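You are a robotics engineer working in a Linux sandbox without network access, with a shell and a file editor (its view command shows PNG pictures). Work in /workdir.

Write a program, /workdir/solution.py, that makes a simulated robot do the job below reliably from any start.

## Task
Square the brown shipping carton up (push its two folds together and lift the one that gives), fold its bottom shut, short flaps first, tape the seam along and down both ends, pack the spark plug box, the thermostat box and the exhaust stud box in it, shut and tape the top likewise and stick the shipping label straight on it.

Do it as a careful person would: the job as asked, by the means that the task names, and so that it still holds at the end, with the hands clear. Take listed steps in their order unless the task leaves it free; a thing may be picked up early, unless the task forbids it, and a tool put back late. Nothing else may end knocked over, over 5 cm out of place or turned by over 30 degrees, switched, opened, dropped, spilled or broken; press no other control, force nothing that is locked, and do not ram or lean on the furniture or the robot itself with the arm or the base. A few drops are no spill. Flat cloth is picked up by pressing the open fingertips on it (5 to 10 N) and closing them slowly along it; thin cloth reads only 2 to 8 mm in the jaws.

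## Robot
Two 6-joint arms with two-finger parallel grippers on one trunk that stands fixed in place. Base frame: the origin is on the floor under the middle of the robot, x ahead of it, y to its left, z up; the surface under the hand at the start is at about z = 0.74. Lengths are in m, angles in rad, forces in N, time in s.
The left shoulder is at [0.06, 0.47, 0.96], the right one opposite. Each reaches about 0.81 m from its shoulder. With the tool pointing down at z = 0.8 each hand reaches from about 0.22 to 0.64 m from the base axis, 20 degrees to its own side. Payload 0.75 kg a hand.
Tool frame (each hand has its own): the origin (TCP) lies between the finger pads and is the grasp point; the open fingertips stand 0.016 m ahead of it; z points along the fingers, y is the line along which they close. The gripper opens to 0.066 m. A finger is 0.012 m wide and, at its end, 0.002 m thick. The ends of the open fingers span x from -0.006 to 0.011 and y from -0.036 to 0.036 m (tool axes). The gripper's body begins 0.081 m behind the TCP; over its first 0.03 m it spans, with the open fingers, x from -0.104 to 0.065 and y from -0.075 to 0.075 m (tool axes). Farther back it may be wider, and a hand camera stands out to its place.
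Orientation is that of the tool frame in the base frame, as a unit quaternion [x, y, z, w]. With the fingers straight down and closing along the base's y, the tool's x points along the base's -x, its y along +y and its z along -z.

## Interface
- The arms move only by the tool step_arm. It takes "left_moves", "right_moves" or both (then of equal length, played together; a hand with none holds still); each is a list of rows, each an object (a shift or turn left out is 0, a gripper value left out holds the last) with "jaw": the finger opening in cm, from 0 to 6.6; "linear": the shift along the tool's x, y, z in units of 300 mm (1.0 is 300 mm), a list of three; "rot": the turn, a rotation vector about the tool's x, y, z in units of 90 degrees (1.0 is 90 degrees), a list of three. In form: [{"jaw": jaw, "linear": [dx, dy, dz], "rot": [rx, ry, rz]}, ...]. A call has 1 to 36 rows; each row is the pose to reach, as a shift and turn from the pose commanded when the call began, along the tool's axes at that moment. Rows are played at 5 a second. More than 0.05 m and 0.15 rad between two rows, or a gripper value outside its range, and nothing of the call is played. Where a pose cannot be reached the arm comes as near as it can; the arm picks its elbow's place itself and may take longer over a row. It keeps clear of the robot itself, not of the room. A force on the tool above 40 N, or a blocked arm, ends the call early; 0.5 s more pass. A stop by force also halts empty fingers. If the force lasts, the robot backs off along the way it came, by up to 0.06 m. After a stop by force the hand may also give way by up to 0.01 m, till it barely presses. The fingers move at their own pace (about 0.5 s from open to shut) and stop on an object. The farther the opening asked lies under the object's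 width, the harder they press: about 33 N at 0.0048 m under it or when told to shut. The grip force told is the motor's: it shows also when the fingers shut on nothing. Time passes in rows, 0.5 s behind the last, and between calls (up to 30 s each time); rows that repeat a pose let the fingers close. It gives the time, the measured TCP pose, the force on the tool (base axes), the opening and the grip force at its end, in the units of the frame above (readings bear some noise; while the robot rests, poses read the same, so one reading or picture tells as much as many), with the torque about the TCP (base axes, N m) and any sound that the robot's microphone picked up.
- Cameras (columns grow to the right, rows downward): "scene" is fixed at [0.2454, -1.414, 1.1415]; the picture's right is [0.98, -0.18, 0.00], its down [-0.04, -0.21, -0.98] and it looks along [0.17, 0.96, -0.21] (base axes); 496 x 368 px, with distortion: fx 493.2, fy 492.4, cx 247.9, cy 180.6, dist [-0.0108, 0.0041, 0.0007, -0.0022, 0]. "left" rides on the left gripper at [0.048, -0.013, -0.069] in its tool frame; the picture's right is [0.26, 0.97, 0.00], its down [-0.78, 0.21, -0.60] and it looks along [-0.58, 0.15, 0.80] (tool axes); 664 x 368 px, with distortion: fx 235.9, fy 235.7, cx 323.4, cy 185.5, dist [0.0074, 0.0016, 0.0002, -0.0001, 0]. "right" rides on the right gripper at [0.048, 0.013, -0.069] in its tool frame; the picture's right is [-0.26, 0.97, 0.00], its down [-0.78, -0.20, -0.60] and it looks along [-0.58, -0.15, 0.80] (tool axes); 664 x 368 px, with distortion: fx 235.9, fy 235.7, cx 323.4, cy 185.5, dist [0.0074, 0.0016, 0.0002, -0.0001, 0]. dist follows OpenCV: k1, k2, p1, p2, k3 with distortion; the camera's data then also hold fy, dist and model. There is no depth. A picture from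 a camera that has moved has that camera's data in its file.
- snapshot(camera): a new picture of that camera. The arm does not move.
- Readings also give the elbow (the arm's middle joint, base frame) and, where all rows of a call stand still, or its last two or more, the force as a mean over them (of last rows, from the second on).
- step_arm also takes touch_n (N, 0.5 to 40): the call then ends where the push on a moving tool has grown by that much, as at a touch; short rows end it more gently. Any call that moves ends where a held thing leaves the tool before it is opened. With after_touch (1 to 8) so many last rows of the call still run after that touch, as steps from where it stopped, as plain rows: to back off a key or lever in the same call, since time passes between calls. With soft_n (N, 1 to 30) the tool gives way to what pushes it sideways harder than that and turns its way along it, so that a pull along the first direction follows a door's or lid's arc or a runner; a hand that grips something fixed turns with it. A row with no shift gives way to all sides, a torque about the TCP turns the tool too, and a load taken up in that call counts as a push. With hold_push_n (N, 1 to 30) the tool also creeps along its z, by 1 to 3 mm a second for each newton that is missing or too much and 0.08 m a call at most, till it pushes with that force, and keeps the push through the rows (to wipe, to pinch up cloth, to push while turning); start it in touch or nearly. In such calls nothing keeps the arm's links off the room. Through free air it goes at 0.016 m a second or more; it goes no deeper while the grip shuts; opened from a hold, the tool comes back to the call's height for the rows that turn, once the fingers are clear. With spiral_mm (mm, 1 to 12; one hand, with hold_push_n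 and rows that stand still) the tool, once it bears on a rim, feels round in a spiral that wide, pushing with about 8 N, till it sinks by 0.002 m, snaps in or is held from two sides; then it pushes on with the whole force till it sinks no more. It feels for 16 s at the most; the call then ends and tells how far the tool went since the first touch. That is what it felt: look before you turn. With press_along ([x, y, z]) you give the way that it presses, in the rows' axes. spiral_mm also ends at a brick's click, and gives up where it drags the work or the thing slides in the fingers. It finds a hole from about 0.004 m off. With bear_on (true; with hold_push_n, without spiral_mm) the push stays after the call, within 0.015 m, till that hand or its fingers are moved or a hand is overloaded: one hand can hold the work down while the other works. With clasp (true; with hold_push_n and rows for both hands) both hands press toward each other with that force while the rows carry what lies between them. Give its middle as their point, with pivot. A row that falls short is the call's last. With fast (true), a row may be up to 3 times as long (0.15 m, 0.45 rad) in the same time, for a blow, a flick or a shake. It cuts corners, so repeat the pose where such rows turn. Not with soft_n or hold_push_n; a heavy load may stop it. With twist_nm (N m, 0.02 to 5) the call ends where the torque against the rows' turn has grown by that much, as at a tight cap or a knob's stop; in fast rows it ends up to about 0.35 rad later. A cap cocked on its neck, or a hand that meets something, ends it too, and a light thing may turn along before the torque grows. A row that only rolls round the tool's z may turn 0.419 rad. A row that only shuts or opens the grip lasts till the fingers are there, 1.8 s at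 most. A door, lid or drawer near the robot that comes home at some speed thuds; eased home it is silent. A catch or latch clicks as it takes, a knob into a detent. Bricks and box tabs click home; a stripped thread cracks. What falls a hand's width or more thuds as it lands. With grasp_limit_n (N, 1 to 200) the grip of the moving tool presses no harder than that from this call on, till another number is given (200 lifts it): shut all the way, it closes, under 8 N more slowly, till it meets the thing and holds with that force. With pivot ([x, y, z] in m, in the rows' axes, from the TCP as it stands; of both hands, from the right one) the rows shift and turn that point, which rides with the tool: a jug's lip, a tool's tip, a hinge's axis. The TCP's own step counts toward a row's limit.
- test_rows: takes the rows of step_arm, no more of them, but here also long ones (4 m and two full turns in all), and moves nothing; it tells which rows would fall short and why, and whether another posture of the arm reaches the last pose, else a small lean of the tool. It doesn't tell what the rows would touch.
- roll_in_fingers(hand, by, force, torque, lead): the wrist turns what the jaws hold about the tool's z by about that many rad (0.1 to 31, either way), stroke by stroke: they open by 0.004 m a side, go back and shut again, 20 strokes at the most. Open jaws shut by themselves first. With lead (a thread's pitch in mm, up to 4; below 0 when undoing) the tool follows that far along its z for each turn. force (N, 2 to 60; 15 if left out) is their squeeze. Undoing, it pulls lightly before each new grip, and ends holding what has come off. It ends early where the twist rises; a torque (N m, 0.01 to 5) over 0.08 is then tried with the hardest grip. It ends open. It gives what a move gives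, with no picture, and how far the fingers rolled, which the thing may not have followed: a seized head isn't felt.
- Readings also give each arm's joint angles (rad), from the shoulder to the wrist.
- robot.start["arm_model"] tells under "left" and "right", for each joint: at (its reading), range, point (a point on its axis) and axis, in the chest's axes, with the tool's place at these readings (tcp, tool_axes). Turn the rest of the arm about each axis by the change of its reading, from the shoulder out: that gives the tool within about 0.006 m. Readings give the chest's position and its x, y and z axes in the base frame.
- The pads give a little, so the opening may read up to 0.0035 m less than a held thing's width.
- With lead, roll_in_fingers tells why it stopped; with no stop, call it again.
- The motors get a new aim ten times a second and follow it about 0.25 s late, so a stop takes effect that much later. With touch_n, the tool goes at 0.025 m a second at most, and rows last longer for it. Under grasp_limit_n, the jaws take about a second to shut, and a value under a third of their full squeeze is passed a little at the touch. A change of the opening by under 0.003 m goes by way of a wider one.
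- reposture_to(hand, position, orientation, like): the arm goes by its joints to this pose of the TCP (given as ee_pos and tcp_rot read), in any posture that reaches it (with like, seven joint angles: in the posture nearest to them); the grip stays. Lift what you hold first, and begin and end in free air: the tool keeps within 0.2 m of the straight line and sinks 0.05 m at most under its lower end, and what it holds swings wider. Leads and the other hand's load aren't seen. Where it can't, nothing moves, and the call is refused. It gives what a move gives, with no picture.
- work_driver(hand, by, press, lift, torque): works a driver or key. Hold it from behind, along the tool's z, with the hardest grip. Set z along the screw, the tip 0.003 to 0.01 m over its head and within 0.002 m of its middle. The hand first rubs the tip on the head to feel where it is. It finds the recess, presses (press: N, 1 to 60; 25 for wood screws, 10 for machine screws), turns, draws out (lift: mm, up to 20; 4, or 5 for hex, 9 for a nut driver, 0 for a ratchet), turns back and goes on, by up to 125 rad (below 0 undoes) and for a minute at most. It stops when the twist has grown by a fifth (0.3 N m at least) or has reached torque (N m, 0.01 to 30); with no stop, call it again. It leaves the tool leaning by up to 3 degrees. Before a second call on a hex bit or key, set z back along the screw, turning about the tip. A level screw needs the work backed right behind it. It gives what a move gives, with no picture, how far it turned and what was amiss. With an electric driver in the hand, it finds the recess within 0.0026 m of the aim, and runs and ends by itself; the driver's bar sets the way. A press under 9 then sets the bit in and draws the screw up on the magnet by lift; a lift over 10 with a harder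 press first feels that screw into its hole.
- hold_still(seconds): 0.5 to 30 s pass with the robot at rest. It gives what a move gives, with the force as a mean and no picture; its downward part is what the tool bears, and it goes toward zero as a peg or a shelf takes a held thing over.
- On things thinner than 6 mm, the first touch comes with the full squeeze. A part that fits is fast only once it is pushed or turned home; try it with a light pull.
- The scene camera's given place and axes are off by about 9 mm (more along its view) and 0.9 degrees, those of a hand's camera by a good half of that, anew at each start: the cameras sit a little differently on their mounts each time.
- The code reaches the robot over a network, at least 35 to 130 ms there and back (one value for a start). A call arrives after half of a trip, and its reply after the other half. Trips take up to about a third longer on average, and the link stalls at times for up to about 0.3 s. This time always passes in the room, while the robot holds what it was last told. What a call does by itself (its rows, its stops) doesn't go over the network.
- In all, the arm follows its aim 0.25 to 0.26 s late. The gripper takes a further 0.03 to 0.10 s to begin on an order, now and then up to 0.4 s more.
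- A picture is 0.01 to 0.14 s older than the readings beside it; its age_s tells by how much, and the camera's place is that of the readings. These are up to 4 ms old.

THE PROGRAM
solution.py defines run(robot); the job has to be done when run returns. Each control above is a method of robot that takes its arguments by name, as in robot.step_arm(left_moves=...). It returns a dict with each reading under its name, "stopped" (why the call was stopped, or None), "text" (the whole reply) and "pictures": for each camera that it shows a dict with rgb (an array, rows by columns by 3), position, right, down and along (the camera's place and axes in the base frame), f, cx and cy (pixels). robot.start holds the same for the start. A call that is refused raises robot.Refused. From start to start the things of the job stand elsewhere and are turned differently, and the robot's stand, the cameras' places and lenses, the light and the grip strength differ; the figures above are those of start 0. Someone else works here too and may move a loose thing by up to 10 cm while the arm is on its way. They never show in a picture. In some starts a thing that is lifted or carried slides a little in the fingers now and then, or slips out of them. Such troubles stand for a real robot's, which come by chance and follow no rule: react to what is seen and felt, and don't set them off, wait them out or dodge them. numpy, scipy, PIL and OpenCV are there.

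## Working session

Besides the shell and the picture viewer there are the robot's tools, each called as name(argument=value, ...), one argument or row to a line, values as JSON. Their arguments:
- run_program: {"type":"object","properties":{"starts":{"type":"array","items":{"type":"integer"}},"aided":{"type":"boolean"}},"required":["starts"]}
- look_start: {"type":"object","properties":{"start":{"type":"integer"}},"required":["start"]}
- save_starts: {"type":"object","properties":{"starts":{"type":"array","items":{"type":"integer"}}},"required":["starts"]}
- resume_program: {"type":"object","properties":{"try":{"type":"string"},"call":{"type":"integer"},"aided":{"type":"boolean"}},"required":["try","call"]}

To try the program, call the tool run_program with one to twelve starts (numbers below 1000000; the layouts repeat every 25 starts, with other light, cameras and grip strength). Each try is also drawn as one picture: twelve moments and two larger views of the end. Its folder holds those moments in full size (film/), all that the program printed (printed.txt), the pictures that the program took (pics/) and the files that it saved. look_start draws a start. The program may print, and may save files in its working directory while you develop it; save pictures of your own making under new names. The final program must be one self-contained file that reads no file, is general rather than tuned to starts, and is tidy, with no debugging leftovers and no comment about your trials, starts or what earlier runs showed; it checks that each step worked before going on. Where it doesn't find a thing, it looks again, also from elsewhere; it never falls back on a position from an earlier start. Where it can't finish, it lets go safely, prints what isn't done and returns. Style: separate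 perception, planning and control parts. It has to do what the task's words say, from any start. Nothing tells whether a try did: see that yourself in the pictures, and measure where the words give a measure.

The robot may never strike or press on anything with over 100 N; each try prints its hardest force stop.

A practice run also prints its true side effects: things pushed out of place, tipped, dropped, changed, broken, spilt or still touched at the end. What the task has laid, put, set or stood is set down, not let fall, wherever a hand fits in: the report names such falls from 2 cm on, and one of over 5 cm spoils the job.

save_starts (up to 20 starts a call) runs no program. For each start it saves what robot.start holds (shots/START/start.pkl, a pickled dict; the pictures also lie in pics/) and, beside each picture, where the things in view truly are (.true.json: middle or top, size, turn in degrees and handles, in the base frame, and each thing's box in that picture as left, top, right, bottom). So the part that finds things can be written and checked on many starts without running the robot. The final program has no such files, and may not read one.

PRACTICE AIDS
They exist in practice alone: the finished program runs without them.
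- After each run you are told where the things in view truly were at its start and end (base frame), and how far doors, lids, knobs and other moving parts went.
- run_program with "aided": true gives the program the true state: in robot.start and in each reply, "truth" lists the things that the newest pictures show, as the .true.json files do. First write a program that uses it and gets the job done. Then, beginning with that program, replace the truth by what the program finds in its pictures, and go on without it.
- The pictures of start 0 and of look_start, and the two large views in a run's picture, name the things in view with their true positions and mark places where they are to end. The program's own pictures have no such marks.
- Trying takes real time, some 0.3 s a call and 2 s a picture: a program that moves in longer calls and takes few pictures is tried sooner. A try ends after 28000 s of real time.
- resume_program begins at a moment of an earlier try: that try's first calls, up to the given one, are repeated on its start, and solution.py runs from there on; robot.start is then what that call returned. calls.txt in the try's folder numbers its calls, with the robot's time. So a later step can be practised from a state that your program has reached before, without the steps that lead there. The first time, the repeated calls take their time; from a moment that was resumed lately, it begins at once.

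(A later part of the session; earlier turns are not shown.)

run_program(
  starts=[13,15,19,2],
  aided=true,
)

```text
start 13: the program ran to its end; ended at 448 s after 257 calls; force stops 0; side effects: none; picture: runs/047_start13/film.png
truly, at the start (base frame, m): brown shipping carton middle [0.41, -0.113, 0.742], turned -58.0 degrees; spark plug box middle [0.432, 0.255, 0.76], turned -136.0 degrees; brown shipping carton inside top [0.372, -0.137, 0.818], turned -58.0 degrees; thermostat box middle [0.339, 0.101, 0.76], turned 37.0 degrees; exhaust stud box middle [0.489, 0.105, 0.755], turned 47.0 degrees; shipping label middle [0.595, 0.169, 0.815], turned -69.0 degrees; brown shipping carton left bottom flap middle [0.319, -0.129, 0.748], turned to 0.0 degrees (shut 90.0, open 0.0); brown shipping carton front bottom flap middle [0.334, -0.16, 0.742], turned to 0.0 degrees (shut 90.0, open 0.0); brown shipping carton left wall middle [0.391, -0.083, 0.748], turned to 2.0 degrees (shut 90.0, open 0.0); brown shipping carton left top flap middle [0.463, -0.038, 0.748], turned to 0.0 degrees (shut 90.0, open 0.0); brown shipping carton front top flap middle [0.485, -0.066, 0.742], turned to 0.0 degrees (shut 90.0, open 0.0); brown shipping carton back bottom flap middle [0.414, -0.287, 0.751], turned to 0.0 degrees (shut 90.0, open 0.0); brown shipping carton back wall middle [0.489, -0.24, 0.751], turned to 178.0 degrees (shut 90.0, open 0.0); brown shipping carton right bottom flap middle [0.436, -0.315, 0.744], turned to -0.0 degrees (shut 90.0, open 0.0); brown shipping carton right wall middle [0.508, -0.27, 0.744], turned to 2.0 degrees (shut 90.0, open 0.0); brown shipping carton back top flap middle [0.565, -0.193, 0.751], turned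 to 0.0 degrees (shut 90.0, open 0.0)
truly, at the end (base frame, m): brown shipping carton middle [0.267, 0.109, 0.866], turned -103.0 degrees; spark plug box middle [0.432, 0.255, 0.76], turned -136.0 degrees; brown shipping carton inside top [0.342, 0.092, 0.911], turned -103.0 degrees; thermostat box middle [0.295, 0.437, 0.76], turned 90.0 degrees; shipping label middle [0.595, 0.169, 0.815], turned -69.0 degrees; brown shipping carton front bottom flap middle [0.292, 0.103, 0.945], turned to 42.2 degrees (shut 90.0, open 0.0); brown shipping carton right bottom flap middle [0.326, 0.016, 0.913], turned to 89.6 degrees (shut 90.0, open 0.0); brown shipping carton left bottom flap middle [0.356, 0.16, 0.914], turned to 88.5 degrees (shut 90.0, open 0.0); brown shipping carton right wall middle [0.316, -0.021, 0.866], turned to 87.4 degrees (shut 90.0, open 0.0); brown shipping carton back bottom flap middle [0.385, 0.075, 0.94], turned to 53.2 degrees (shut 90.0, open 0.0); brown shipping carton left wall middle [0.366, 0.197, 0.866], turned to 87.4 degrees (shut 90.0, open 0.0); brown shipping carton back wall middle [0.415, 0.068, 0.866], turned to 92.6 degrees (shut 90.0, open 0.0); brown shipping carton right top flap middle [0.316, -0.021, 0.782], turned to 0.1 degrees (shut 90.0, open 0.0); brown shipping carton front top flap middle [0.268, 0.109, 0.778], turned to 1.0 degrees (shut 90.0, open 0.0); brown shipping carton left top flap middle [0.366, 0.197, 0.782], turned to -0.0 degrees (shut 90.0, open 0.0); brown shipping carton back top flap middle [0.415, 0.068, 0.778], turned to -0.1 degrees (shut 90.0, open 0.0)
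truly, parts that move: brown shipping carton left bottom flap turns from 90 (shut) to 0 (open) degrees: 0 at the start, 0 to 151.6 on the way, 88.5 at the end; brown shipping carton front bottom flap turns from 90 (shut) to 0 (open) degrees: 0 at the start, -1.5 to 90.3 on the way, 42.2 at the end; brown shipping carton left wall turns from 90 (shut) to 0 (open) degrees: 2 at the start, 2 to 134.3 on the way, 87.4 at the end; brown shipping carton left top flap turns from 90 (shut) to 0 (open) degrees: 0 at the start, 0 to 0 on the way, -0 at the end; brown shipping carton front top flap turns from 90 (shut) to 0 (open) degrees: 0 at the start, -1.8 to 1.3 on the way, 1 at the end; brown shipping carton back bottom flap turns from 90 (shut) to 0 (open) degrees: 0 at the start, -14.3 to 90.3 on the way, 53.2 at the end; brown shipping carton back wall turns from 90 (shut) to 0 (open) degrees: 178 at the start, 45.7 to 178 on the way, 92.6 at the end; brown shipping carton right bottom flap turns from 90 (shut) to 0 (open) degrees: -0 at the start, -0 to 150.2 on the way, 89.6 at the end
6 Failure('the right arm cannot work at [ 0.461 -0.051  0.913]')

start 15: the program ran to its end; ended at 307 s after 168 calls; force stops 0; side effects: pc carton front bottom is still touched; picture: runs/047_start15/film.png
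truly, at the start (base frame, m): brown shipping carton middle [0.393, -0.145, 0.742], turned -109.0 degrees; spark plug box middle [0.385, 0.219, 0.76], turned 22.0 degrees; brown shipping carton inside top [0.35, -0.13, 0.818], turned -109.0 degrees; thermostat box middle [0.287, 0.256, 0.76], turned 175.0 degrees; exhaust stud box middle [0.372, 0.049, 0.755], turned -131.0 degrees; shipping label middle [0.501, 0.062, 0.815], turned -90.0 degrees; label feeder middle [0.534, 0.061, 0.777], turned -90.0 degrees; brown shipping carton left bottom flap middle [0.324, -0.084, 0.748], turned to 0.0 degrees (shut 90.0, open 0.0); brown shipping carton front bottom flap middle [0.309, -0.116, 0.742], turned to 0.0 degrees (shut 90.0, open 0.0); brown shipping carton left wall middle [0.404, -0.112, 0.748], turned to 2.0 degrees (shut 90.0, open 0.0); brown shipping carton back bottom flap middle [0.259, -0.257, 0.751], turned to 0.0 degrees (shut 90.0, open 0.0); brown shipping carton back wall middle [0.343, -0.287, 0.751], turned to 178.0 degrees (shut 90.0, open 0.0); brown shipping carton left top flap middle [0.484, -0.14, 0.748], turned to 0.0 degrees (shut 90.0, open 0.0); brown shipping carton front top flap middle [0.476, -0.175, 0.742], turned to 0.0 degrees (shut 90.0, open 0.0); brown shipping carton back top flap middle [0.427, -0.316, 0.751], turned to 0.0 degrees (shut 90.0, open 0.0)
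truly, at the end (base frame, m): brown shipping carton middle [0.279, 0.006, 0.792], turned -79.0 degrees; spark plug box middle [0.385, 0.219, 0.76], turned 22.0 degrees; thermostat box middle [0.371, 0.377, 0.76], turned -1.0 degrees; exhaust stud box middle [0.246, 0.394, 0.755], turned -91.0 degrees; shipping label middle [0.501, 0.062, 0.815], turned -90.0 degrees; brown shipping carton left bottom flap middle [0.212, 0.07, 0.896], turned to -1.2 degrees (shut 90.0, open 0.0); brown shipping carton back bottom flap middle [0.262, -0.069, 0.956], turned to -7.1 degrees (shut 90.0, open 0.0); brown shipping carton front bottom flap middle [0.198, -0.012, 0.825], turned to 1.8 degrees (shut 90.0, open 0.0); brown shipping carton left wall middle [0.289, 0.087, 0.866], turned to 67.6 degrees (shut 90.0, open 0.0); brown shipping carton back wall middle [0.341, -0.051, 0.92], turned to 112.4 degrees (shut 90.0, open 0.0); brown shipping carton right bottom flap middle [0.254, -0.149, 0.876], turned to -0.0 degrees (shut 90.0, open 0.0); brown shipping carton right wall middle [0.331, -0.132, 0.847], turned to 67.6 degrees (shut 90.0, open 0.0); brown shipping carton left top flap middle [0.367, 0.105, 0.836], turned to -0.2 degrees (shut 90.0, open 0.0); brown shipping carton back top flap middle [0.425, -0.033, 0.898], turned to -14.3 degrees (shut 90.0, open 0.0); brown shipping carton front top flap middle [0.361, 0.024, 0.762], turned to 2.0 degrees (shut 90.0, open 0.0); brown shipping carton right top flap middle [0.409, -0.114, 0.817], turned to 0.2 degrees (shut 90.0, open 0.0)
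truly, parts that move: brown shipping carton left bottom flap turns from 90 (shut) to 0 (open) degrees: 0 at the start, -1.3 to 0 on the way, -1.2 at the end; brown shipping carton front bottom flap turns from 90 (shut) to 0 (open) degrees: 0 at the start, 0 to 1.9 on the way, 1.8 at the end; brown shipping carton left wall turns from 90 (shut) to 0 (open) degrees: 2 at the start, 2 to 131.1 on the way, 67.6 at the end; brown shipping carton back bottom flap turns from 90 (shut) to 0 (open) degrees: 0 at the start, -22.4 to 0 on the way, -7.1 at the end; brown shipping carton back wall turns from 90 (shut) to 0 (open) degrees: 178 at the start, 48.9 to 178 on the way, 112.4 at the end; brown shipping carton left top flap turns from 90 (shut) to 0 (open) degrees: 0 at the start, -0.2 to 0.4 on the way, -0.2 at the end; brown shipping carton front top flap turns from 90 (shut) to 0 (open) degrees: 0 at the start, 0 to 2.4 on the way, 2 at the end; brown shipping carton back top flap turns from 90 (shut) to 0 (open) degrees: 0 at the start, -35.2 to 0 on the way, -14.3 at the end
2 Failure('the fingers missed the flap')

start 19: the program ran to its end; ended at 723 s after 425 calls; force stops 3, the hardest at 40 N; side effects: none; picture: runs/047_start19/film.png
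truly, at the start (base frame, m): brown shipping carton middle [0.379, -0.134, 0.742], turned -104.0 degrees; spark plug box middle [0.556, -0.027, 0.76], turned 11.0 degrees; brown shipping carton inside top [0.335, -0.123, 0.818], turned -104.0 degrees; thermostat box middle [0.326, 0.219, 0.76], turned -18.0 degrees; exhaust stud box middle [0.3, 0.05, 0.755], turned -148.0 degrees; shipping label middle [0.546, 0.151, 0.815], turned -79.0 degrees; brown shipping carton left bottom flap middle [0.305, -0.079, 0.748], turned to 0.0 degrees (shut 90.0, open 0.0); brown shipping carton front bottom flap middle [0.292, -0.112, 0.742], turned to 0.0 degrees (shut 90.0, open 0.0); brown shipping carton left wall middle [0.387, -0.1, 0.748], turned to 2.0 degrees (shut 90.0, open 0.0); brown shipping carton back bottom flap middle [0.256, -0.258, 0.751], turned to 0.0 degrees (shut 90.0, open 0.0); brown shipping carton back wall middle [0.342, -0.279, 0.751], turned to 178.0 degrees (shut 90.0, open 0.0); brown shipping carton right bottom flap middle [0.251, -0.293, 0.744], turned to -0.0 degrees (shut 90.0, open 0.0); brown shipping carton left top flap middle [0.47, -0.121, 0.748], turned to 0.0 degrees (shut 90.0, open 0.0); brown shipping carton front top flap middle [0.465, -0.156, 0.742], turned to 0.0 degrees (shut 90.0, open 0.0); brown shipping carton right wall middle [0.333, -0.314, 0.744], turned to 2.0 degrees (shut 90.0, open 0.0); brown shipping carton back top flap middle [0.428, -0.301, 0.751], turned to 0.0 degrees (shut 90.0, open 0.0)
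truly, at the end (base frame, m): brown shipping carton middle [0.472, 0.072, 0.792], turned -64.0 degrees; spark plug box middle [0.371, 0.021, 0.767], turned 29.0 degrees; exhaust stud box middle [0.45, 0.014, 0.762], turned -65.0 degrees; shipping label middle [0.546, 0.151, 0.815], turned -79.0 degrees; brown shipping carton back top flap middle [0.338, 0.006, 0.881], turned to 6.1 degrees (shut 90.0, open 0.0); brown shipping carton left top flap middle [0.371, 0.105, 0.845], turned to 81.9 degrees (shut 90.0, open 0.0); brown shipping carton left wall middle [0.354, 0.139, 0.792], turned to 89.8 degrees (shut 90.0, open 0.0); brown shipping carton front top flap middle [0.469, 0.07, 0.881], turned to 5.4 degrees (shut 90.0, open 0.0); brown shipping carton right top flap middle [0.435, -0.029, 0.844], turned to 82.9 degrees (shut 90.0, open 0.0); brown shipping carton back wall middle [0.334, 0.005, 0.792], turned to 90.2 degrees (shut 90.0, open 0.0); brown shipping carton left bottom flap middle [0.371, 0.104, 0.745], turned to 89.7 degrees (shut 90.0, open 0.0); brown shipping carton right wall middle [0.451, -0.063, 0.792], turned to 89.8 degrees (shut 90.0, open 0.0); brown shipping carton back bottom flap middle [0.368, 0.021, 0.742], turned to 90.0 degrees (shut 90.0, open 0.0); brown shipping carton right bottom flap middle [0.435, -0.028, 0.745], turned to 89.7 degrees (shut 90.0, open 0.0); label feeder middle [0.579, 0.157, 0.777], turned -79.0 degrees
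truly, parts that move: brown shipping carton left bottom flap turns from 90 (shut) to 0 (open) degrees: 0 at the start, 0 to 150.3 on the way, 89.7 at the end; brown shipping carton front bottom flap turns from 90 (shut) to 0 (open) degrees: 0 at the start, -1.5 to 90.3 on the way, 90 at the end; brown shipping carton left wall turns from 90 (shut) to 0 (open) degrees: 2 at the start, 2 to 131.2 on the way, 89.8 at the end; brown shipping carton back bottom flap turns from 90 (shut) to 0 (open) degrees: 0 at the start, -7.1 to 90.3 on the way, 90 at the end; brown shipping carton back wall turns from 90 (shut) to 0 (open) degrees: 178 at the start, 48.8 to 178 on the way, 90.2 at the end; brown shipping carton right bottom flap turns from 90 (shut) to 0 (open) degrees: -0 at the start, -0 to 150.9 on the way, 89.7 at the end; brown shipping carton left top flap turns from 90 (shut) to 0 (open) degrees: 0 at the start, 0 to 150.2 on the way, 81.9 at the end; brown shipping carton front top flap turns from 90 (shut) to 0 (open) degrees: 0 at the start, -100.6 to 22 on the way, 5.4 at the end
12 Failure('the right arm cannot work at [ 0.487 -0.118  0.84 ]')

start 2: the program ran to its end; ended at 848 s after 482 calls; force stops 0; side effects: none; picture: runs/047_start2/film.png
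truly, at the start (base frame, m): brown shipping carton middle [0.416, -0.079, 0.742], turned -101.0 degrees; spark plug box middle [0.552, 0.275, 0.76], turned 171.0 degrees; brown shipping carton inside top [0.372, -0.07, 0.818], turned -101.0 degrees; thermostat box middle [0.351, 0.173, 0.76], turned 173.0 degrees; exhaust stud box middle [0.495, 0.115, 0.755], turned 145.0 degrees; shipping label middle [0.627, 0.085, 0.815], turned -66.0 degrees; brown shipping carton front bottom flap middle [0.329, -0.061, 0.742], turned to 0.0 degrees (shut 90.0, open 0.0); brown shipping carton back bottom flap middle [0.299, -0.208, 0.751], turned to 0.0 degrees (shut 90.0, open 0.0); brown shipping carton left bottom flap middle [0.34, -0.028, 0.748], turned to 0.0 degrees (shut 90.0, open 0.0); brown shipping carton back wall middle [0.387, -0.226, 0.751], turned to 178.0 degrees (shut 90.0, open 0.0); brown shipping carton left wall middle [0.423, -0.044, 0.748], turned to 2.0 degrees (shut 90.0, open 0.0); brown shipping carton front top flap middle [0.503, -0.096, 0.742], turned to 0.0 degrees (shut 90.0, open 0.0); brown shipping carton back top flap middle [0.474, -0.243, 0.751], turned to 0.0 degrees (shut 90.0, open 0.0); brown shipping carton left top flap middle [0.506, -0.061, 0.748], turned to 0.0 degrees (shut 90.0, open 0.0); label feeder middle [0.657, 0.099, 0.777], turned -66.0 degrees
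truly, at the end (base frame, m): brown shipping carton middle [0.432, -0.1, 0.792], turned -69.0 degrees; shipping label middle [0.322, -0.126, 0.845], turned -157.0 degrees; brown shipping carton right top flap middle [0.388, -0.197, 0.839], turned to 90.0 degrees (shut 90.0, open 0.0); brown shipping carton right wall middle [0.401, -0.232, 0.792], turned to 89.9 degrees (shut 90.0, open 0.0); red tape gun middle [0.468, -0.536, 0.769], turned 10.0 degrees; brown shipping carton back top flap middle [0.325, -0.142, 0.843], turned to 90.2 degrees (shut 90.0, open 0.0); brown shipping carton back wall middle [0.289, -0.156, 0.792], turned to 90.1 degrees (shut 90.0, open 0.0); brown shipping carton front top flap middle [0.397, -0.114, 0.843], turned to 90.3 degrees (shut 90.0, open 0.0); brown shipping carton back bottom flap middle [0.325, -0.142, 0.742], turned to 90.0 degrees (shut 90.0, open 0.0); brown shipping carton left top flap middle [0.334, -0.059, 0.839], turned to 90.0 degrees (shut 90.0, open 0.0)
truly, parts that move: brown shipping carton front bottom flap turns from 90 (shut) to 0 (open) degrees: 0 at the start, -1.5 to 90.3 on the way, 90 at the end; brown shipping carton back bottom flap turns from 90 (shut) to 0 (open) degrees: 0 at the start, -14.4 to 90.3 on the way, 90 at the end; brown shipping carton left bottom flap turns from 90 (shut) to 0 (open) degrees: 0 at the start, 0 to 150.7 on the way, 89.7 at the end; brown shipping carton back wall turns from 90 (shut) to 0 (open) degrees: 178 at the start, 47 to 178 on the way, 90.1 at the end; brown shipping carton left wall turns from 90 (shut) to 0 (open) degrees: 2 at the start, 2 to 133 on the way, 89.9 at the end; brown shipping carton front top flap turns from 90 (shut) to 0 (open) degrees: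 0 at the start, -99.7 to 90.3 on the way, 90.3 at the end; brown shipping carton back top flap turns from 90 (shut) to 0 (open) degrees: 0 at the start, -104.7 to 90.2 on the way, 90.2 at the end; brown shipping carton left top flap turns from 90 (shut) to 0 (open) degrees: 0 at the start, 0 to 151 on the way, 90 at the end
ok 14
```

```bash
cd /workdir; ls -la runs/047_start2 | head -8; sed -n '/DONE fold the long flaps of the bottom/,$p' runs/047_start2/out.txt | grep -v "CHECKP\|swing" | cut -c1-170
```

```text
total 88608
drwxr-xr-x  4 agent agent     4096 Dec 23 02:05 .
drwxr-xr-x 74 agent agent     4096 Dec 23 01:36 ..
-rw-r--r--  1 agent agent     9979 Jan  1  1970 calls.txt
-rw-r--r--  1 agent agent  1109520 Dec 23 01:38 ck_0.pkl
-rw-r--r--  1 agent agent  1142979 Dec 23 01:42 ck_1.pkl
-rw-r--r--  1 agent agent  1141994 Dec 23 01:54 ck_10.pkl
-rw-r--r--  1 agent agent  1141981 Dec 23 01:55 ck_11.pkl
[155 255s] DONE fold the long flaps of the bottom cpu 1
[158 260s] confirm [(0.0)]
[164 267s] clasped -0.0033 (366,22,866 -77) t0 sk90 fl 42,87,42,87 l lag -2,-4,1 F -10,14,8 r lag -3,5,1 F -10,-14,6
[165 271s] borne (380,-173,868 -62) t1 sk89 fl 42,87,42,87 l lag -2,-4,3 F -7,20,6 r lag -3,7,1 F -16,-6,2
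[169 278s] carton (379,-173,866 -62) t0 sk89 fl 42,87,42,87 err 2,0,-0.6 sk 0 fl 0,3,1,3
[171 281s] gun err -2,0,-0.1
[187 310s] held gun true 4,-3,-2 seen -1,0,-8
[199 326s] roll 100,-50,13 K -17,-2,-1 true 124,-7,-56 read 107,-2,-51 lean 14,-2 F 5,2,-14 fl 89,89
[200 328s] roll 100,-3,13 K -17,-2,-1 true 124,-7,-10 read 107,-2,-6 lean 15,-2 F 2,1,-15 fl 89,89
[201 330s] roll 105,12,15 K -17,-2,-1 true 122,-7,7 read 106,-1,11 lean 16,-2 F 1,3,-15 fl 89,89
[202 331s] roll 100,18,15 K -17,-2,-1 true 118,-5,12 read 100,-1,16 lean 16,-1 F 3,-3,-13 fl 89,89
[203 332s] roll 90,14,15 K -17,-2,-1 true 104,-6,11 read 89,0,15 lean 15,-1 F 3,-1,-2 fl 89,89
[204 334s] roll 85,-5,15 K -17,-2,-1 true 105,-1,9 read 89,9,12 lean 17,-1 F -1,5,17 fl 90,90
[205 338s] roll 10,-6,15 K -17,-2,-1 true 37,1,8 read 20,8,13 lean 18,0 F 10,-8,4 fl 90,90
[213 352s] roll -40,-6,28 K -17,-2,-1 true -7,-4,9 read -28,7,10 lean 33,-2 F 13,-9,0 fl 90,90
[214 355s] roll -90,-6,50 K -17,-2,-1 true -59,-7,8 read -85,1,4 lean 56,-3 F 18,-11,0 fl 90,90
[215 357s] roll -115,-6,57 K -17,-2,-1 true -85,-6,7 read -109,2,4 lean 62,-3 F 22,-11,-2 fl 90,90
[216 359s] roll -126,0,60 K -17,-2,-1 true -99,-9,7 read -123,0,3 lean 65,-4 F 25,-11,-4 fl 90,90
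[217 361s] roll -116,-6,63 K -17,-2,-1 true -86,-4,7 read -110,5,2 lean 68,-4 F 13,-8,3 fl 90,90
[218 363s] roll -106,-12,65 K -17,-2,-1 true -79,-7,9 read -104,2,2 lean 68,-3 F -26,14,-1 fl 90,90
[219 364s] roll -106,-24,65 K -17,-2,-1 true -70,-4,9 read -100,6,-9 lean 76,-3 F 3,-1,7 fl 90,90
[220 366s] roll -106,-36,65 K -17,-2,-1 true -66,-8,8 read -101,1,-18 lean 79,-3 F -7,3,9 fl 90,90
[221 367s] roll -106,-48,65 K -17,-2,-1 true -58,-7,9 read -95,6,-28 lean 82,-5 F 6,-4,8 fl 90,90
[222 369s] roll -106,-60,65 K -17,-2,-1 true -60,-13,8 read -99,3,-36 lean 83,-5 F -7,4,11 fl 90,90
[223 372s] roll -106,-46,58 K -17,-2,-1 true -57,-16,8 read -102,2,-32 lean 73,-6 F -21,10,-2 fl 90,90
[224 374s] roll -106,-50,50 K -17,-2,-1 true -49,-16,8 read -100,4,-28 lean 66,-6 F -20,12,2 fl 90,90
[225 377s] roll -106,-53,42 K -17,-2,-1 true -41,-15,7 read -96,5,-24 lean 60,-6 F -18,9,9 fl 90,90
[226 380s] roll -160,-50,42 K -17,-2,-1 true -88,-18,7 read -146,2,-33 lean 64,-7 F 21,-10,2 fl 90,90
[229 392s] !! heard snap
[232 404s] gun down [0.003 -0.002 0.004] (372,-159,866 -62) t0 sk88 fl 90,90,90,90 l lag 2,-2,1 F 7,-1,1 r lag -3,2,-3 F -9,2,7
[237 411s] carton (372,-159,866 -62) t0 sk88 fl 90,90,90,90 err 2,1,0.5 sk 1 fl 0,0,0,0
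[240 414s] TAPE 1.0 [0.0, 0.0]
[240 414s] DONE tape the seam of the bottom cpu 3
[243 418s] confirm [(0.0)]
[248 424s] clasped -0.005 (374,-164,866 -61) t0 sk88 fl 90,90,90,90 l lag 3,0,0 F -14,26,10 r lag -8,9,-4 F 24,-7,-5
[249 429s] borne (360,-61,932 -90) t1 sk88 fl 90,90,90,90 l lag 0,-5,7 F -8,13,-3 r lag -6,6,1 F 15,-9,-7
[251 440s] borne (362,15,825 -75) t3 sk92 fl 1,0,0,0 l lag 0,-3,5 F 2,8,6 r lag -6,11,5 F -14,-18,3
[252 442s] borne (362,16,793 -75) t0 sk92 fl 1,0,0,0 l lag -1,-3,-2 F -11,20,16 r lag -5,10,1 F -14,-22,11
[256 451s] carton (362,16,793 -75) t0 sk92 fl 1,0,0,0 err 2,1,-0.5 sk -1 fl -1,-4,-3,0
[256 451s] DONE turn the carton over cpu 1
[260 457s] confirm [(0.0)]
[271 472s] carton (362,15,793 -76) t0 sk92 fl -54,0,-51,0 err 2,2,0.3 sk -1 fl 0,1,-2,1
[271 472s] DONE spread the top flaps cpu 1
[274 477s] spark (552,275,760 171) tilt 0 err 1,4,-0.2
[278 482s] spark (552,275,760 171) tilt 0 err 1,3,0.1
[293 505s] spark (328,9,767 15) tilt 0 err 1,0,-1.9 in -3,-35,-26
[293 505s] DONE pack the spark plug box cpu 1
[296 509s] exhau (504,394,755 -89) tilt 0 err 1,3,-0.6
[300 513s] exhau (504,394,755 -89) tilt 0 err 1,2,-0.6
[312 531s] exhau (400,-10,762 -74) tilt 9 err 0,4,-0.4 in 33,31,-31
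[312 531s] DONE pack the exhaust stud box cpu 1
[315 535s] therm (368,379,760 180) tilt 0 err 1,2,-0.7
[319 541s] therm (296,338,760 179) tilt 0 err -1,2,-1.0
[319 541s] TROUBLE the thermostat box has been moved take:2288<pack:2474
[323 549s] therm (296,338,760 179) tilt 0 err 2,2,-0.0
[325 553s] therm (296,338,760 179) tilt 0 err 0,1,-0.7
[336 572s] therm (389,43,766 105) tilt 5 err 1,1,-0.5 in -25,32,-27
[336 572s] DONE pack the thermostat box cpu 1
[340 576s] carton (364,11,793 -76) t0 sk92 fl -53,0,-51,0 err 3,2,1.1 sk -1 fl -2,3,-1,2
[342 580s] confirm [(0.0)]
[355 600s] carton (367,11,792 -75) t0 sk92 fl -53,82,-51,83 err 3,1,0.4 sk -2 fl -1,8,-3,7
[355 600s] DONE fold the short flaps of the top cpu 1
[358 605s] confirm [(0.0)]
[368 620s] carton (371,13,792 -77) t0 sk90 fl 38,86,38,86 err 1,-1,0.4 sk 0 fl 3,4,2,4
[368 620s] DONE fold the long flaps of the top cpu 1
[371 625s] confirm [(0.0)]
[375 630s] clasped -0.002 (372,11,792 -76) t0 sk90 fl 37,86,38,86 l lag 0,-3,1 F -12,16,11 r lag -2,4,1 F -10,-12,7
[376 635s] borne (380,-171,793 -63) t0 sk90 fl 37,86,38,86 l lag 0,-3,2 F -10,19,8 r lag -2,5,0 F -15,-6,2
[380 641s] carton (380,-171,792 -63) t0 sk90 fl 37,86,38,86 err 3,0,0.2 sk 0 fl 4,4,1,4
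[382 644s] gun err -1,0,-0.0
[397 672s] held gun true 3,-5,-2 seen -6,0,-12
[407 686s] roll 100,-50,13 K -11,-2,-2 true 124,-11,-57 read 114,-3,-52 lean 16,-4 F 5,1,-13 fl 89,90
[408 690s] roll 100,-3,13 K -11,-2,-2 true 124,-7,-9 read 114,-1,-4 lean 16,-3 F 6,1,-15 fl 89,89
[409 692s] roll 105,12,15 K -11,-2,-2 true 116,-7,5 read 105,0,11 lean 15,-3 F 1,4,-11 fl 89,89
[410 693s] roll 100,18,15 K -11,-2,-2 true 111,-9,12 read 99,-1,18 lean 16,-3 F 2,2,-14 fl 89,89
[411 694s] roll 90,14,15 K -11,-2,-2 true 102,-6,10 read 92,0,16 lean 16,-3 F 6,-12,-4 fl 89,90
[412 696s] roll 85,-5,15 K -11,-2,-2 true 101,0,9 read 92,11,15 lean 17,-2 F 0,1,16 fl 90,90
[413 700s] roll 10,-6,15 K -11,-2,-2 true 34,-3,9 read 23,8,14 lean 19,-2 F 10,-9,9 fl 90,90
[421 714s] roll -40,-6,28 K -11,-2,-2 true -7,-8,8 read -28,5,9 lean 34,-3 F 12,-7,5 fl 90,90
[422 716s] roll -90,-6,50 K -11,-2,-2 true -57,-10,7 read -80,1,2 lean 57,-3 F 17,-9,3 fl 90,90
[423 719s] roll -115,-6,57 K -11,-2,-2 true -83,-11,8 read -106,1,1 lean 64,-4 F 22,-9,3 fl 90,90
[424 721s] roll -126,0,60 K -11,-2,-2 true -97,-10,9 read -121,1,0 lean 67,-4 F 24,-11,0 fl 90,90
[425 723s] roll -116,-6,63 K -11,-2,-2 true -89,-12,7 read -112,0,-1 lean 70,-4 F 0,1,5 fl 90,90
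[426 724s] roll -106,-12,65 K -11,-2,-2 true -76,-9,8 read -98,2,-1 lean 73,-4 F -6,2,7 fl 90,90
[427 726s] roll -106,-24,65 K -11,-2,-2 true -73,-10,8 read -97,3,-7 lean 76,-4 F -4,1,9 fl 90,90
[428 728s] roll -106,-36,65 K -11,-2,-2 true -69,-11,8 read -98,2,-15 lean 79,-4 F -6,5,9 fl 90,90
[429 729s] roll -106,-48,65 K -11,-2,-2 true -62,-8,7 read -96,4,-31 lean 82,-4 F 20,-12,7 fl 90,90
[430 731s] roll -106,-60,65 K -11,-2,-2 true -60,-13,8 read -94,2,-38 lean 84,-5 F -5,4,10 fl 90,90
[431 733s] roll -106,-46,58 K -11,-2,-2 true -58,-18,9 read -101,-1,-32 lean 75,-6 F -22,10,-7 fl 90,90
[432 736s] roll -106,-50,50 K -11,-2,-2 true -50,-15,9 read -98,3,-28 lean 68,-6 F -20,11,-1 fl 90,90
[433 739s] roll -106,-53,42 K -11,-2,-2 true -45,-11,7 read -96,6,-24 lean 61,-5 F -18,10,5 fl 90,90
[434 742s] roll -160,-50,42 K -11,-2,-2 true -86,-16,8 read -143,5,-34 lean 66,-6 F 21,-10,6 fl 90,90
[437 753s] !! heard snap
[440 766s] gun down [0.001 -0.003 0.001] (376,-162,792 -63) t0 sk90 fl 90,90,90,90 l lag 4,-3,4 F 8,-2,2 r lag -1,3,0 F -9,4,6
[445 773s] carton (376,-162,792 -63) t0 sk90 fl 90,90,90,90 err 2,0,-0.1 sk 0 fl 0,0,0,0
[448 776s] TAPE 1.0 [(0.064), 0.0]
[448 776s] DONE tape the seam of the top cpu 3
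[453 782s] label (627,85,815 24) tilt 0 err 0,3,-1.4
[481 844s] label (322,-126,845 -67) tilt 0 err 16,-36,-0.8 on carton -16,-35,-1 2
[482 848s] DONE stick the label on cpu 1
```

View /workdir/runs/047_start2/film.png

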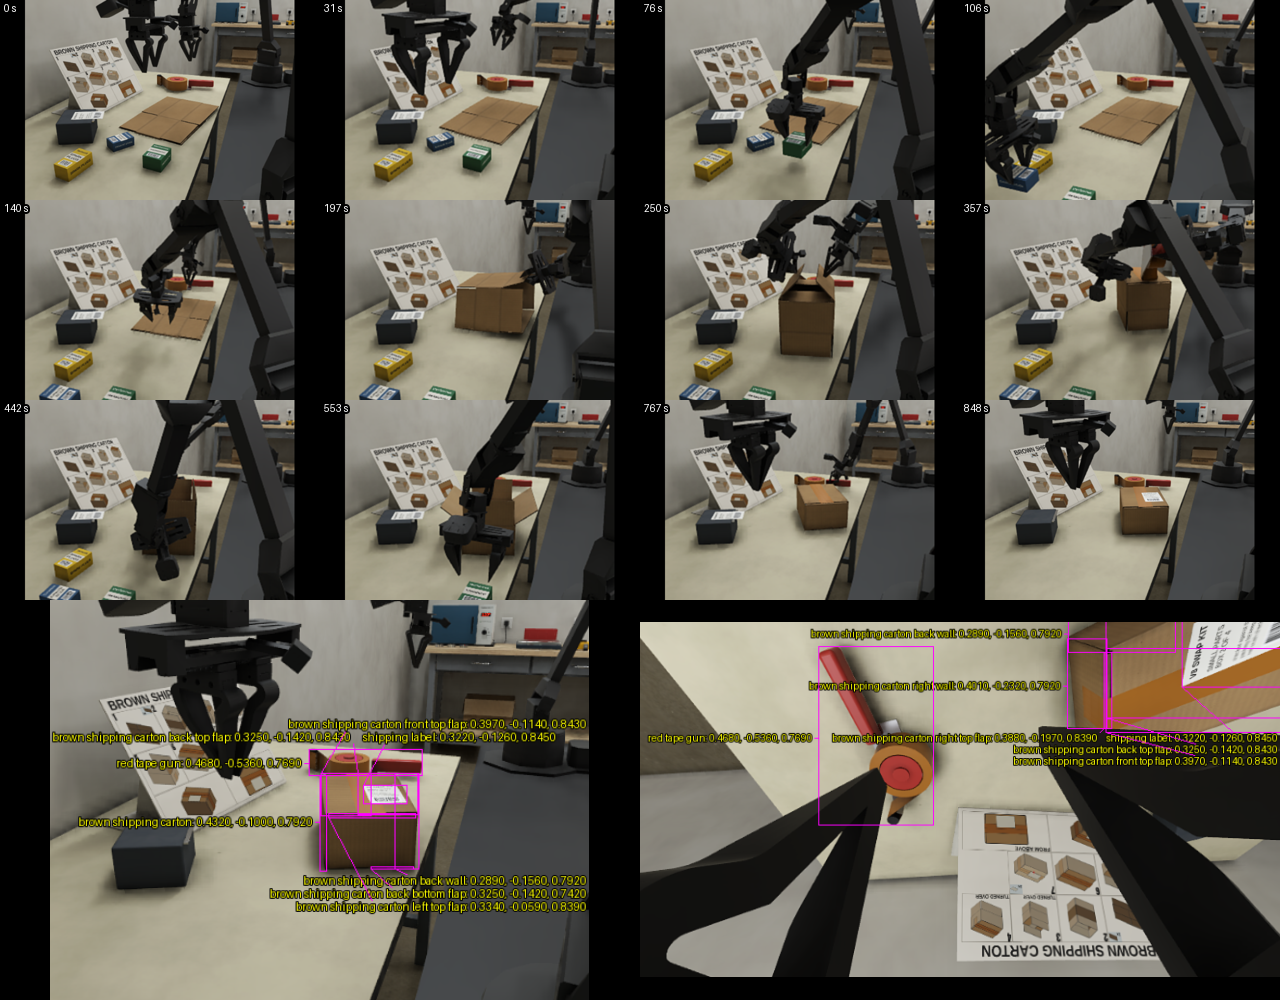

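```bash
cd /workdir; sed -n '/DONE fold the long flaps of the bottom/,$p' runs/047_start13/out.txt | grep -v "CHECKP\|swing" | cut -c1-150; sed -n '/DONE fold the long flaps of the bottom/,$p' runs/047_start19/out.txt | grep -v "CHECKP\|swing" | cut -c1-150;  sed -n '/DONE square/,$p' runs/047_start15/out.txt | cut -c1-150; grep -h "TROUBLE" runs/047_start19/out.txt | cut -c1-100
```

```text
[155 263s] DONE fold the long flaps of the bottom cpu 1
[158 268s] confirm [(0.0)]
[161 272s] clasped -0.002 (368,19,866 -77) t0 sk89 fl 44,87,44,87 l lag -1,-3,0 F -12,16,8 r lag -2,4,1 F -12,-13,6
[162 277s] borne (381,-170,868 -63) t1 sk89 fl 44,87,43,87 l lag 0,-4,3 F -6,16,6 r lag -2,3,0 F -14,-4,2
[166 282s] carton (382,-170,866 -63) t0 sk89 fl 44,87,43,87 err 1,0,0.5 sk 0 fl -1,3,-1,3
[168 286s] gun err 0,3,0.7
[184 316s] held gun true 0,-2,-18 seen -24,1,-19
[195 331s] roll 100,-50,13 K -7,0,3 true 126,-6,-82 read 115,-3,-51 lean 14,-2 F 9,3,-12 fl 90,90
[196 334s] roll 100,-3,13 K -12,1,-1 true 123,-8,-29 read 107,-2,-6 lean 15,-2 F 4,3,-13 fl 90,90
[197 335s] roll 105,12,15 K -12,1,-1 true 124,-7,-15 read 107,-3,8 lean 16,-1 F 2,4,-13 fl 90,90
[198 336s] roll 100,18,15 K -12,1,-1 true 124,-8,-8 read 106,-2,15 lean 17,-2 F 5,-8,-11 fl 90,90
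[199 338s] roll 90,14,15 K -12,1,-1 true 125,-8,-10 read 105,-2,13 lean 19,-2 F 7,-2,-2 fl 90,90
[200 339s] roll 85,-5,15 K -12,1,-1 true 124,-6,-28 read 101,-2,-6 lean 20,-1 F 5,1,3 fl 90,90
[201 343s] roll 10,-6,15 K -82,1,-1 true 124,-8,-32 read 25,-3,-11 lean 21,-1 F 13,-11,-7 fl 90,90
[209 357s] roll -40,-6,28 K -125,11,-1 true 129,-7,-28 read -23,-3,-10 lean 36,1 F 16,-7,-4 fl 54,90
[210 360s] roll -90,-6,50 K -172,19,-1 true 134,-4,-13 read -73,-1,-9 lean 58,5 F 23,-7,-3 fl 55,90
[211 363s] roll -115,-6,57 K -191,20,-1 true 126,-3,-7 read -99,-3,-6 lean 65,7 F 26,-7,-1 fl 56,90
[212 365s] roll -126,0,60 K -193,20,-1 true 120,-9,5 read -110,-6,-1 lean 70,6 F 31,-8,-3 fl 53,90
[213 367s] roll -116,-6,63 K -193,20,-1 true 123,-10,2 read -107,-6,-6 lean 71,7 F -1,0,4 fl 58,90
[214 368s] roll -106,-12,65 K -193,20,-1 true 127,-6,-1 read -103,-3,-10 lean 73,7 F -2,0,5 fl 63,90
[215 370s] roll -106,-24,65 K -193,20,-1 true 128,-4,-1 read -102,0,-13 lean 75,8 F -3,-1,9 fl 66,90
[216 372s] roll -106,-36,65 K -192,20,-1 true 130,-2,0 read -102,5,-19 lean 77,8 F -6,1,12 fl 69,90
[217 373s] roll -106,-48,65 K -192,18,-1 true 134,2,1 read -100,4,-27 lean 79,8 F -7,5,13 fl 72,90
[218 375s] roll -106,-60,65 K -192,16,-1 true 136,4,1 read -100,5,-35 lean 81,8 F -9,5,14 fl 76,90
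[219 377s] roll -106,-46,58 K -192,16,-1 true 140,-2,-6 read -101,0,-30 lean 73,6 F -19,9,0 fl 66,90
[220 380s] roll -106,-50,50 K -192,18,-1 true 142,-3,-12 read -101,1,-29 lean 65,6 F -17,7,5 fl 61,90
[221 383s] !! heard snap
[221 383s] roll -106,-53,42 K -192,20,-1 true 147,-4,-20 read -98,3,-31 lean 58,5 F -13,6,5 fl 61,90
[222 386s] roll -160,-50,42 K -193,18,-1 true 133,-8,-6 read -128,8,-41 lean 70,1 F 29,-5,1 fl 60,90
[228 414s] gun down [0.003 -0 0.005] (341,88,866 -103) t0 sk87 fl 42,90,53,88 l lag 3,0,2 F 8,-1,2 r lag -3,0,-4 F -9,1,7
[233 422s] carton (341,88,866 -103) t0 sk87 fl 42,90,53,88 err -16,-22,61.1 sk 2 fl 48,0,37,1
[236 426s] TAPE 0.0 [(0.026000000000000002), 0.0]
[236 426s] DONE tape the seam of the bottom cpu 4
[237 427s] TROUBLE the right arm cannot work at [0.459 -0.05 0.913] ready_for:1883<go:2028<begin:2034<bring_to:2406<turn_over:2413
[242 433s] carton (341,88,866 -103) t0 sk87 fl 42,90,53,88 err 1,-6,57.9 sk 2 fl 48,0,37,1
[242 433s] TROUBLE the right arm cannot work at [0.47 -0.04 0.913] ready_for:1883<go:2028<begin:2034<bring_to:2406<turn_over:2413
[247 439s] carton (341,88,866 -103) t0 sk87 fl 42,90,53,88 err 3,-6,53.8 sk 3 fl 48,0,37,1
[247 439s] TROUBLE the right arm cannot work at [0.462 -0.049 0.913] ready_for:1883<go:2028<begin:2034<bring_to:2406<turn_over:2413
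[252 444s] carton (341,88,866 -103) t0 sk87 fl 42,90,53,88 err 2,-7,53.2 sk 3 fl 48,0,37,1
[252 444s] TROUBLE the right arm cannot work at [0.461 -0.051 0.913] ready_for:1883<go:2028<begin:2034<bring_to:2406<turn_over:2413
[254 448s] Traceback ready_for:1883<go:2028<begin:2034<bring_to:2406<turn_over:2413<insist:2238 Failure('the right arm cannot work at [0.461 -0.051 0.
[190 320s] DONE fold the long flaps of the bottom cpu 1
[193 325s] confirm [(0.0)]
[199 332s] clasped -0.0035 (390,-1,866 -68) t0 sk90 fl 43,86,42,86 l lag 0,-2,1 F -10,15,7 r lag -6,6,0 F -16,-15,4
[200 336s] borne (360,-169,868 -63) t1 sk90 fl 43,86,42,86 l lag 1,-2,1 F -5,18,6 r lag -4,6,-1 F 18,-2,-8
[204 342s] carton (360,-169,866 -63) t0 sk90 fl 43,86,42,86 err 2,-2,0.3 sk 0 fl 1,4,2,4
[206 345s] gun err -4,-3,-0.3
[222 375s] held gun true 1,-2,-4 seen -2,0,-6
[234 391s] roll 100,-50,13 K -13,0,-1 true 123,-2,-53 read 112,0,-51 lean 15,-1 F 6,2,-11 fl 89,90
[235 394s] roll 100,-3,13 K -14,0,-1 true 123,-6,-4 read 110,-1,-2 lean 15,-2 F 4,4,-13 fl 89,89
[236 395s] roll 105,12,15 K -14,0,-1 true 117,-3,10 read 104,0,12 lean 15,-1 F 1,1,-12 fl 89,89
[237 396s] roll 100,18,15 K -14,0,-1 true 110,-4,16 read 99,0,17 lean 15,-2 F 4,-11,-11 fl 89,89
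[238 397s] roll 90,14,15 K -14,0,-1 true 100,-4,13 read 88,0,14 lean 15,-2 F 3,1,2 fl 89,89
[239 399s] roll 85,-5,15 K -14,1,-1 true 100,-1,8 read 88,8,10 lean 16,-1 F -1,3,16 fl 90,90
[240 403s] roll 10,-6,15 K -14,0,-1 true 30,-1,8 read 18,6,9 lean 17,-1 F 8,-6,4 fl 90,90
[249 418s] roll -40,-6,28 K -14,0,-1 true -14,-3,8 read -30,4,8 lean 32,-2 F 9,-8,3 fl 90,90
[250 421s] roll -90,-6,50 K -14,0,-1 true -63,-6,8 read -82,1,2 lean 55,-3 F 16,-7,0 fl 90,90
[251 424s] roll -115,-6,57 K -14,0,-1 true -89,-7,8 read -108,0,1 lean 62,-4 F 8,-3,3 fl 90,90
[252 426s] roll -126,0,60 K -14,0,-1 true -103,-8,8 read -121,-1,1 lean 65,-4 F 23,-11,-3 fl 90,90
[253 428s] roll -116,-6,63 K -14,0,-1 true -93,-6,8 read -112,0,0 lean 68,-3 F -4,1,7 fl 90,90
[254 429s] roll -106,-12,65 K -14,0,-1 true -85,-6,9 read -103,1,0 lean 68,-4 F -22,12,-3 fl 90,90
[255 431s] roll -106,-24,65 K -14,0,-1 true -75,-7,9 read -96,2,-9 lean 75,-4 F -2,2,8 fl 90,90
[256 432s] roll -106,-36,65 K -14,0,-1 true -72,-8,8 read -98,0,-20 lean 79,-3 F -2,0,8 fl 90,90
[257 434s] roll -106,-48,65 K -14,0,-1 true -67,-6,9 read -94,3,-27 lean 82,-4 F -5,1,11 fl 90,90
[258 436s] roll -106,-60,65 K -14,0,-1 true -66,-1,7 read -95,3,-38 lean 85,-2 F -7,3,11 fl 90,90
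[259 438s] roll -106,-46,58 K -14,-1,-1 true -62,-5,9 read -100,1,-31 lean 74,-4 F -22,11,-2 fl 90,90
[260 441s] roll -106,-50,50 K -14,-1,-1 true -56,-4,8 read -98,2,-29 lean 66,-4 F -19,10,1 fl 90,90
[261 444s] roll -106,-53,42 K -14,-1,-1 true -48,-1,8 read -95,6,-25 lean 60,-3 F -16,8,5 fl 90,90
[262 447s] roll -160,-50,42 K -14,-1,-1 true -94,-2,8 read -145,6,-32 lean 64,-4 F 18,-8,4 fl 90,90
[265 458s] !! heard snap
[268 473s] gun down [0.002 -0.004 0.003] (354,-160,866 -62) t0 sk89 fl 90,90,90,90 l lag -1,-6,2 F 7,-2,1 r lag -2,4,-2 F -6,3,5
[273 481s] carton (354,-160,866 -62) t0 sk89 fl 90,90,90,90 err 1,-2,-0.2 sk 0 fl 0,0,0,0
[276 484s] TAPE 1.0 [0.0, 0.0]
[276 484s] DONE tape the seam of the bottom cpu 3
[279 489s] confirm [(0.0)]
[285 496s] clasped -0.0068 (357,-165,866 -62) t0 sk89 fl 90,90,90,90 l lag 1,-1,-1 F -13,30,10 r lag -8,12,-7 F 22,-10,-6
[286 500s] borne (378,-60,933 -90) t0 sk89 fl 90,90,90,90 l lag -5,-7,6 F -14,18,1 r lag -6,10,-1 F 15,-10,-6
[288 512s] borne (380,-1,827 -66) t5 sk91 fl 1,0,2,0 l lag 0,-5,7 F 0,7,4 r lag -9,11,3 F -13,-16,4
[289 514s] borne (381,-5,794 -66) t1 sk91 fl 1,0,2,0 l lag -2,-1,-1 F -14,19,16 r lag -9,15,4 F -13,-21,6
[293 523s] carton (380,-1,793 -66) t0 sk91 fl 1,0,0,0 err 1,-1,0.2 sk 0 fl 0,1,1,1
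[293 523s] DONE turn the carton over cpu 1
[297 529s] confirm [(0.0)]
[306 544s] carton (378,-5,793 -66) t0 sk91 fl -53,0,-51,0 err 1,-2,0.1 sk 0 fl 0,0,-1,1
[306 544s] DONE spread the top flaps cpu 1
[309 548s] spark (536,392,760 87) tilt 0 err -2,2,-0.7
[314 554s] spark (536,392,760 87) tilt 0 err -3,2,-0.9
[326 573s] spark (346,-20,767 26) tilt 0 err 2,-3,-1.7 in 1,-36,-26
[326 573s] DONE pack the spark plug box cpu 1
[329 578s] exhau (369,393,755 -89) tilt 0 err 2,2,0.2
[333 581s] exhau (369,393,755 -89) tilt 0 err -3,1,-0.3
[348 603s] exhau (424,-30,762 -66) tilt 0 err 11,14,-71.1 in 41,31,-31
[348 603s] DONE pack the exhaust stud box cpu 1
[351 608s] therm (251,380,760 -90) tilt 0 err 0,-1,0.0
[354 614s] therm (251,380,760 -90) tilt 0 err -2,-1,0.6
[369 638s] therm (399,28,766 114) tilt 5 err 2,-2,-0.6 in -21,31,-27
[369 638s] DONE pack the thermostat box cpu 1
[372 643s] confirm [(0.0)]
[385 665s] carton (379,-2,792 -66) t0 sk91 fl -53,83,-51,82 err 1,-1,-0.1 sk 0 fl 0,7,-3,8
[385 665s] DONE fold the short flaps of the top cpu 1
[388 670s] confirm [(0.02)]
[393 678s] !! stopped in row 7 (right hand) the force on the tool passed its limit at 40 N (the readings are from after the stop); the commanded pose 
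[398 684s] carton (381,6,792 -65) t0 sk90 fl 6,83,4,82 err 2,-1,0.3 sk 0 fl -58,7,-49,8
[400 688s] confirm [(0.06)]
[404 695s] !! stopped in row 7 (right hand) the force on the tool passed its limit at 40 N (the readings are from after the stop); the commanded pose 
[409 701s] carton (394,22,792 -65) t0 sk90 fl 6,83,5,82 err 0,0,0.8 sk 0 fl -55,7,-48,8
[411 705s] confirm [(0.06)]
[415 712s] !! stopped in row 7 (right hand) the force on the tool passed its limit at 40 N (the readings are from after the stop); the commanded pose 
[420 718s] carton (403,38,792 -64) t0 sk90 fl 6,83,5,82 err 0,0,1.0 sk 1 fl -53,7,-46,8
[420 718s] TROUBLE the right arm cannot work at [0.487 -0.118 0.84 ] ready_for:1883<go:2028<begin:2034<bring_to:2406<fold_long_flaps:2444
[422 722s] Traceback ready_for:1883<go:2028<begin:2034<bring_to:2406<fold_long_flaps:2444<insist:2238 Failure('the right arm cannot work at [0.487 -0.
[120 224s] DONE square the carton up cpu 16
[121 226s] CHECKPOINT 1 226.2
[123 230s] confirm [(0.0)]
[125 234s] !! stopped in row 5 (left hand) the held thing left the tool; the commanded pose is now the measured one
[126 235s] pinched left 0.0036 (340,-125,818 -86) t84 sk62 fl 0,0,-13,0 l lag 2,2,1 F 0,-11,-5 r lag -1,4,-1 F -10,-2,-8
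[128 241s] stood (388,15,880 -78) t21 sk77 fl 0,0,-14,0 l lag -2,8,-36 F 6,-7,25 r lag -2,3,-2 F -5,-1,-4
[133 247s] carton (310,-22,856 -79) t69 sk68 fl 2,0,-7,-1 err 10,-14,1.6 sk 8 fl -10,0,10,-2
[133 247s] TROUBLE the carton does not stand stand_up:2378
[138 255s] carton (310,-22,856 -79) t69 sk68 fl 2,0,-7,-1 err -26,19,-5.3 sk 8 fl -20,0,10,-1
[140 261s] confirm [(0.02)]
[143 267s] TROUBLE the fingers missed the flap seize:2013<stand_up:2368
[148 274s] carton (310,-22,856 -79) t70 sk68 fl 2,0,-7,-1 err -31,2,-7.6 sk 11 fl -23,0,10,-1
[150 280s] confirm [(0.03)]
[153 286s] TROUBLE the fingers missed the flap seize:2013<stand_up:2368
[158 292s] carton (310,-22,856 -79) t70 sk68 fl 2,0,-7,-1 err -36,12,-7.0 sk 9 fl -25,0,9,0
[160 298s] confirm [(0.03)]
[163 304s] TROUBLE the fingers missed the flap seize:2013<stand_up:2368
[165 307s] Traceback seize:2013<stand_up:2368<insist:2238 Failure('the fingers missed the flap')
[393 678s] TROUBLE stopped in row 7 (right hand): the force on the tool passed its limit at 40 N (th
[404 695s] TROUBLE stopped in row 7 (right hand): the force on the tool passed its limit at 40 N (th
[415 712s] TROUBLE stopped in row 7 (right hand): the force on the tool passed its limit at 40 N (th
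[420 718s] TROUBLE the right arm cannot work at [0.487 -0.118 0.84 ] ready_for:1883<go:2028<begin:20
```

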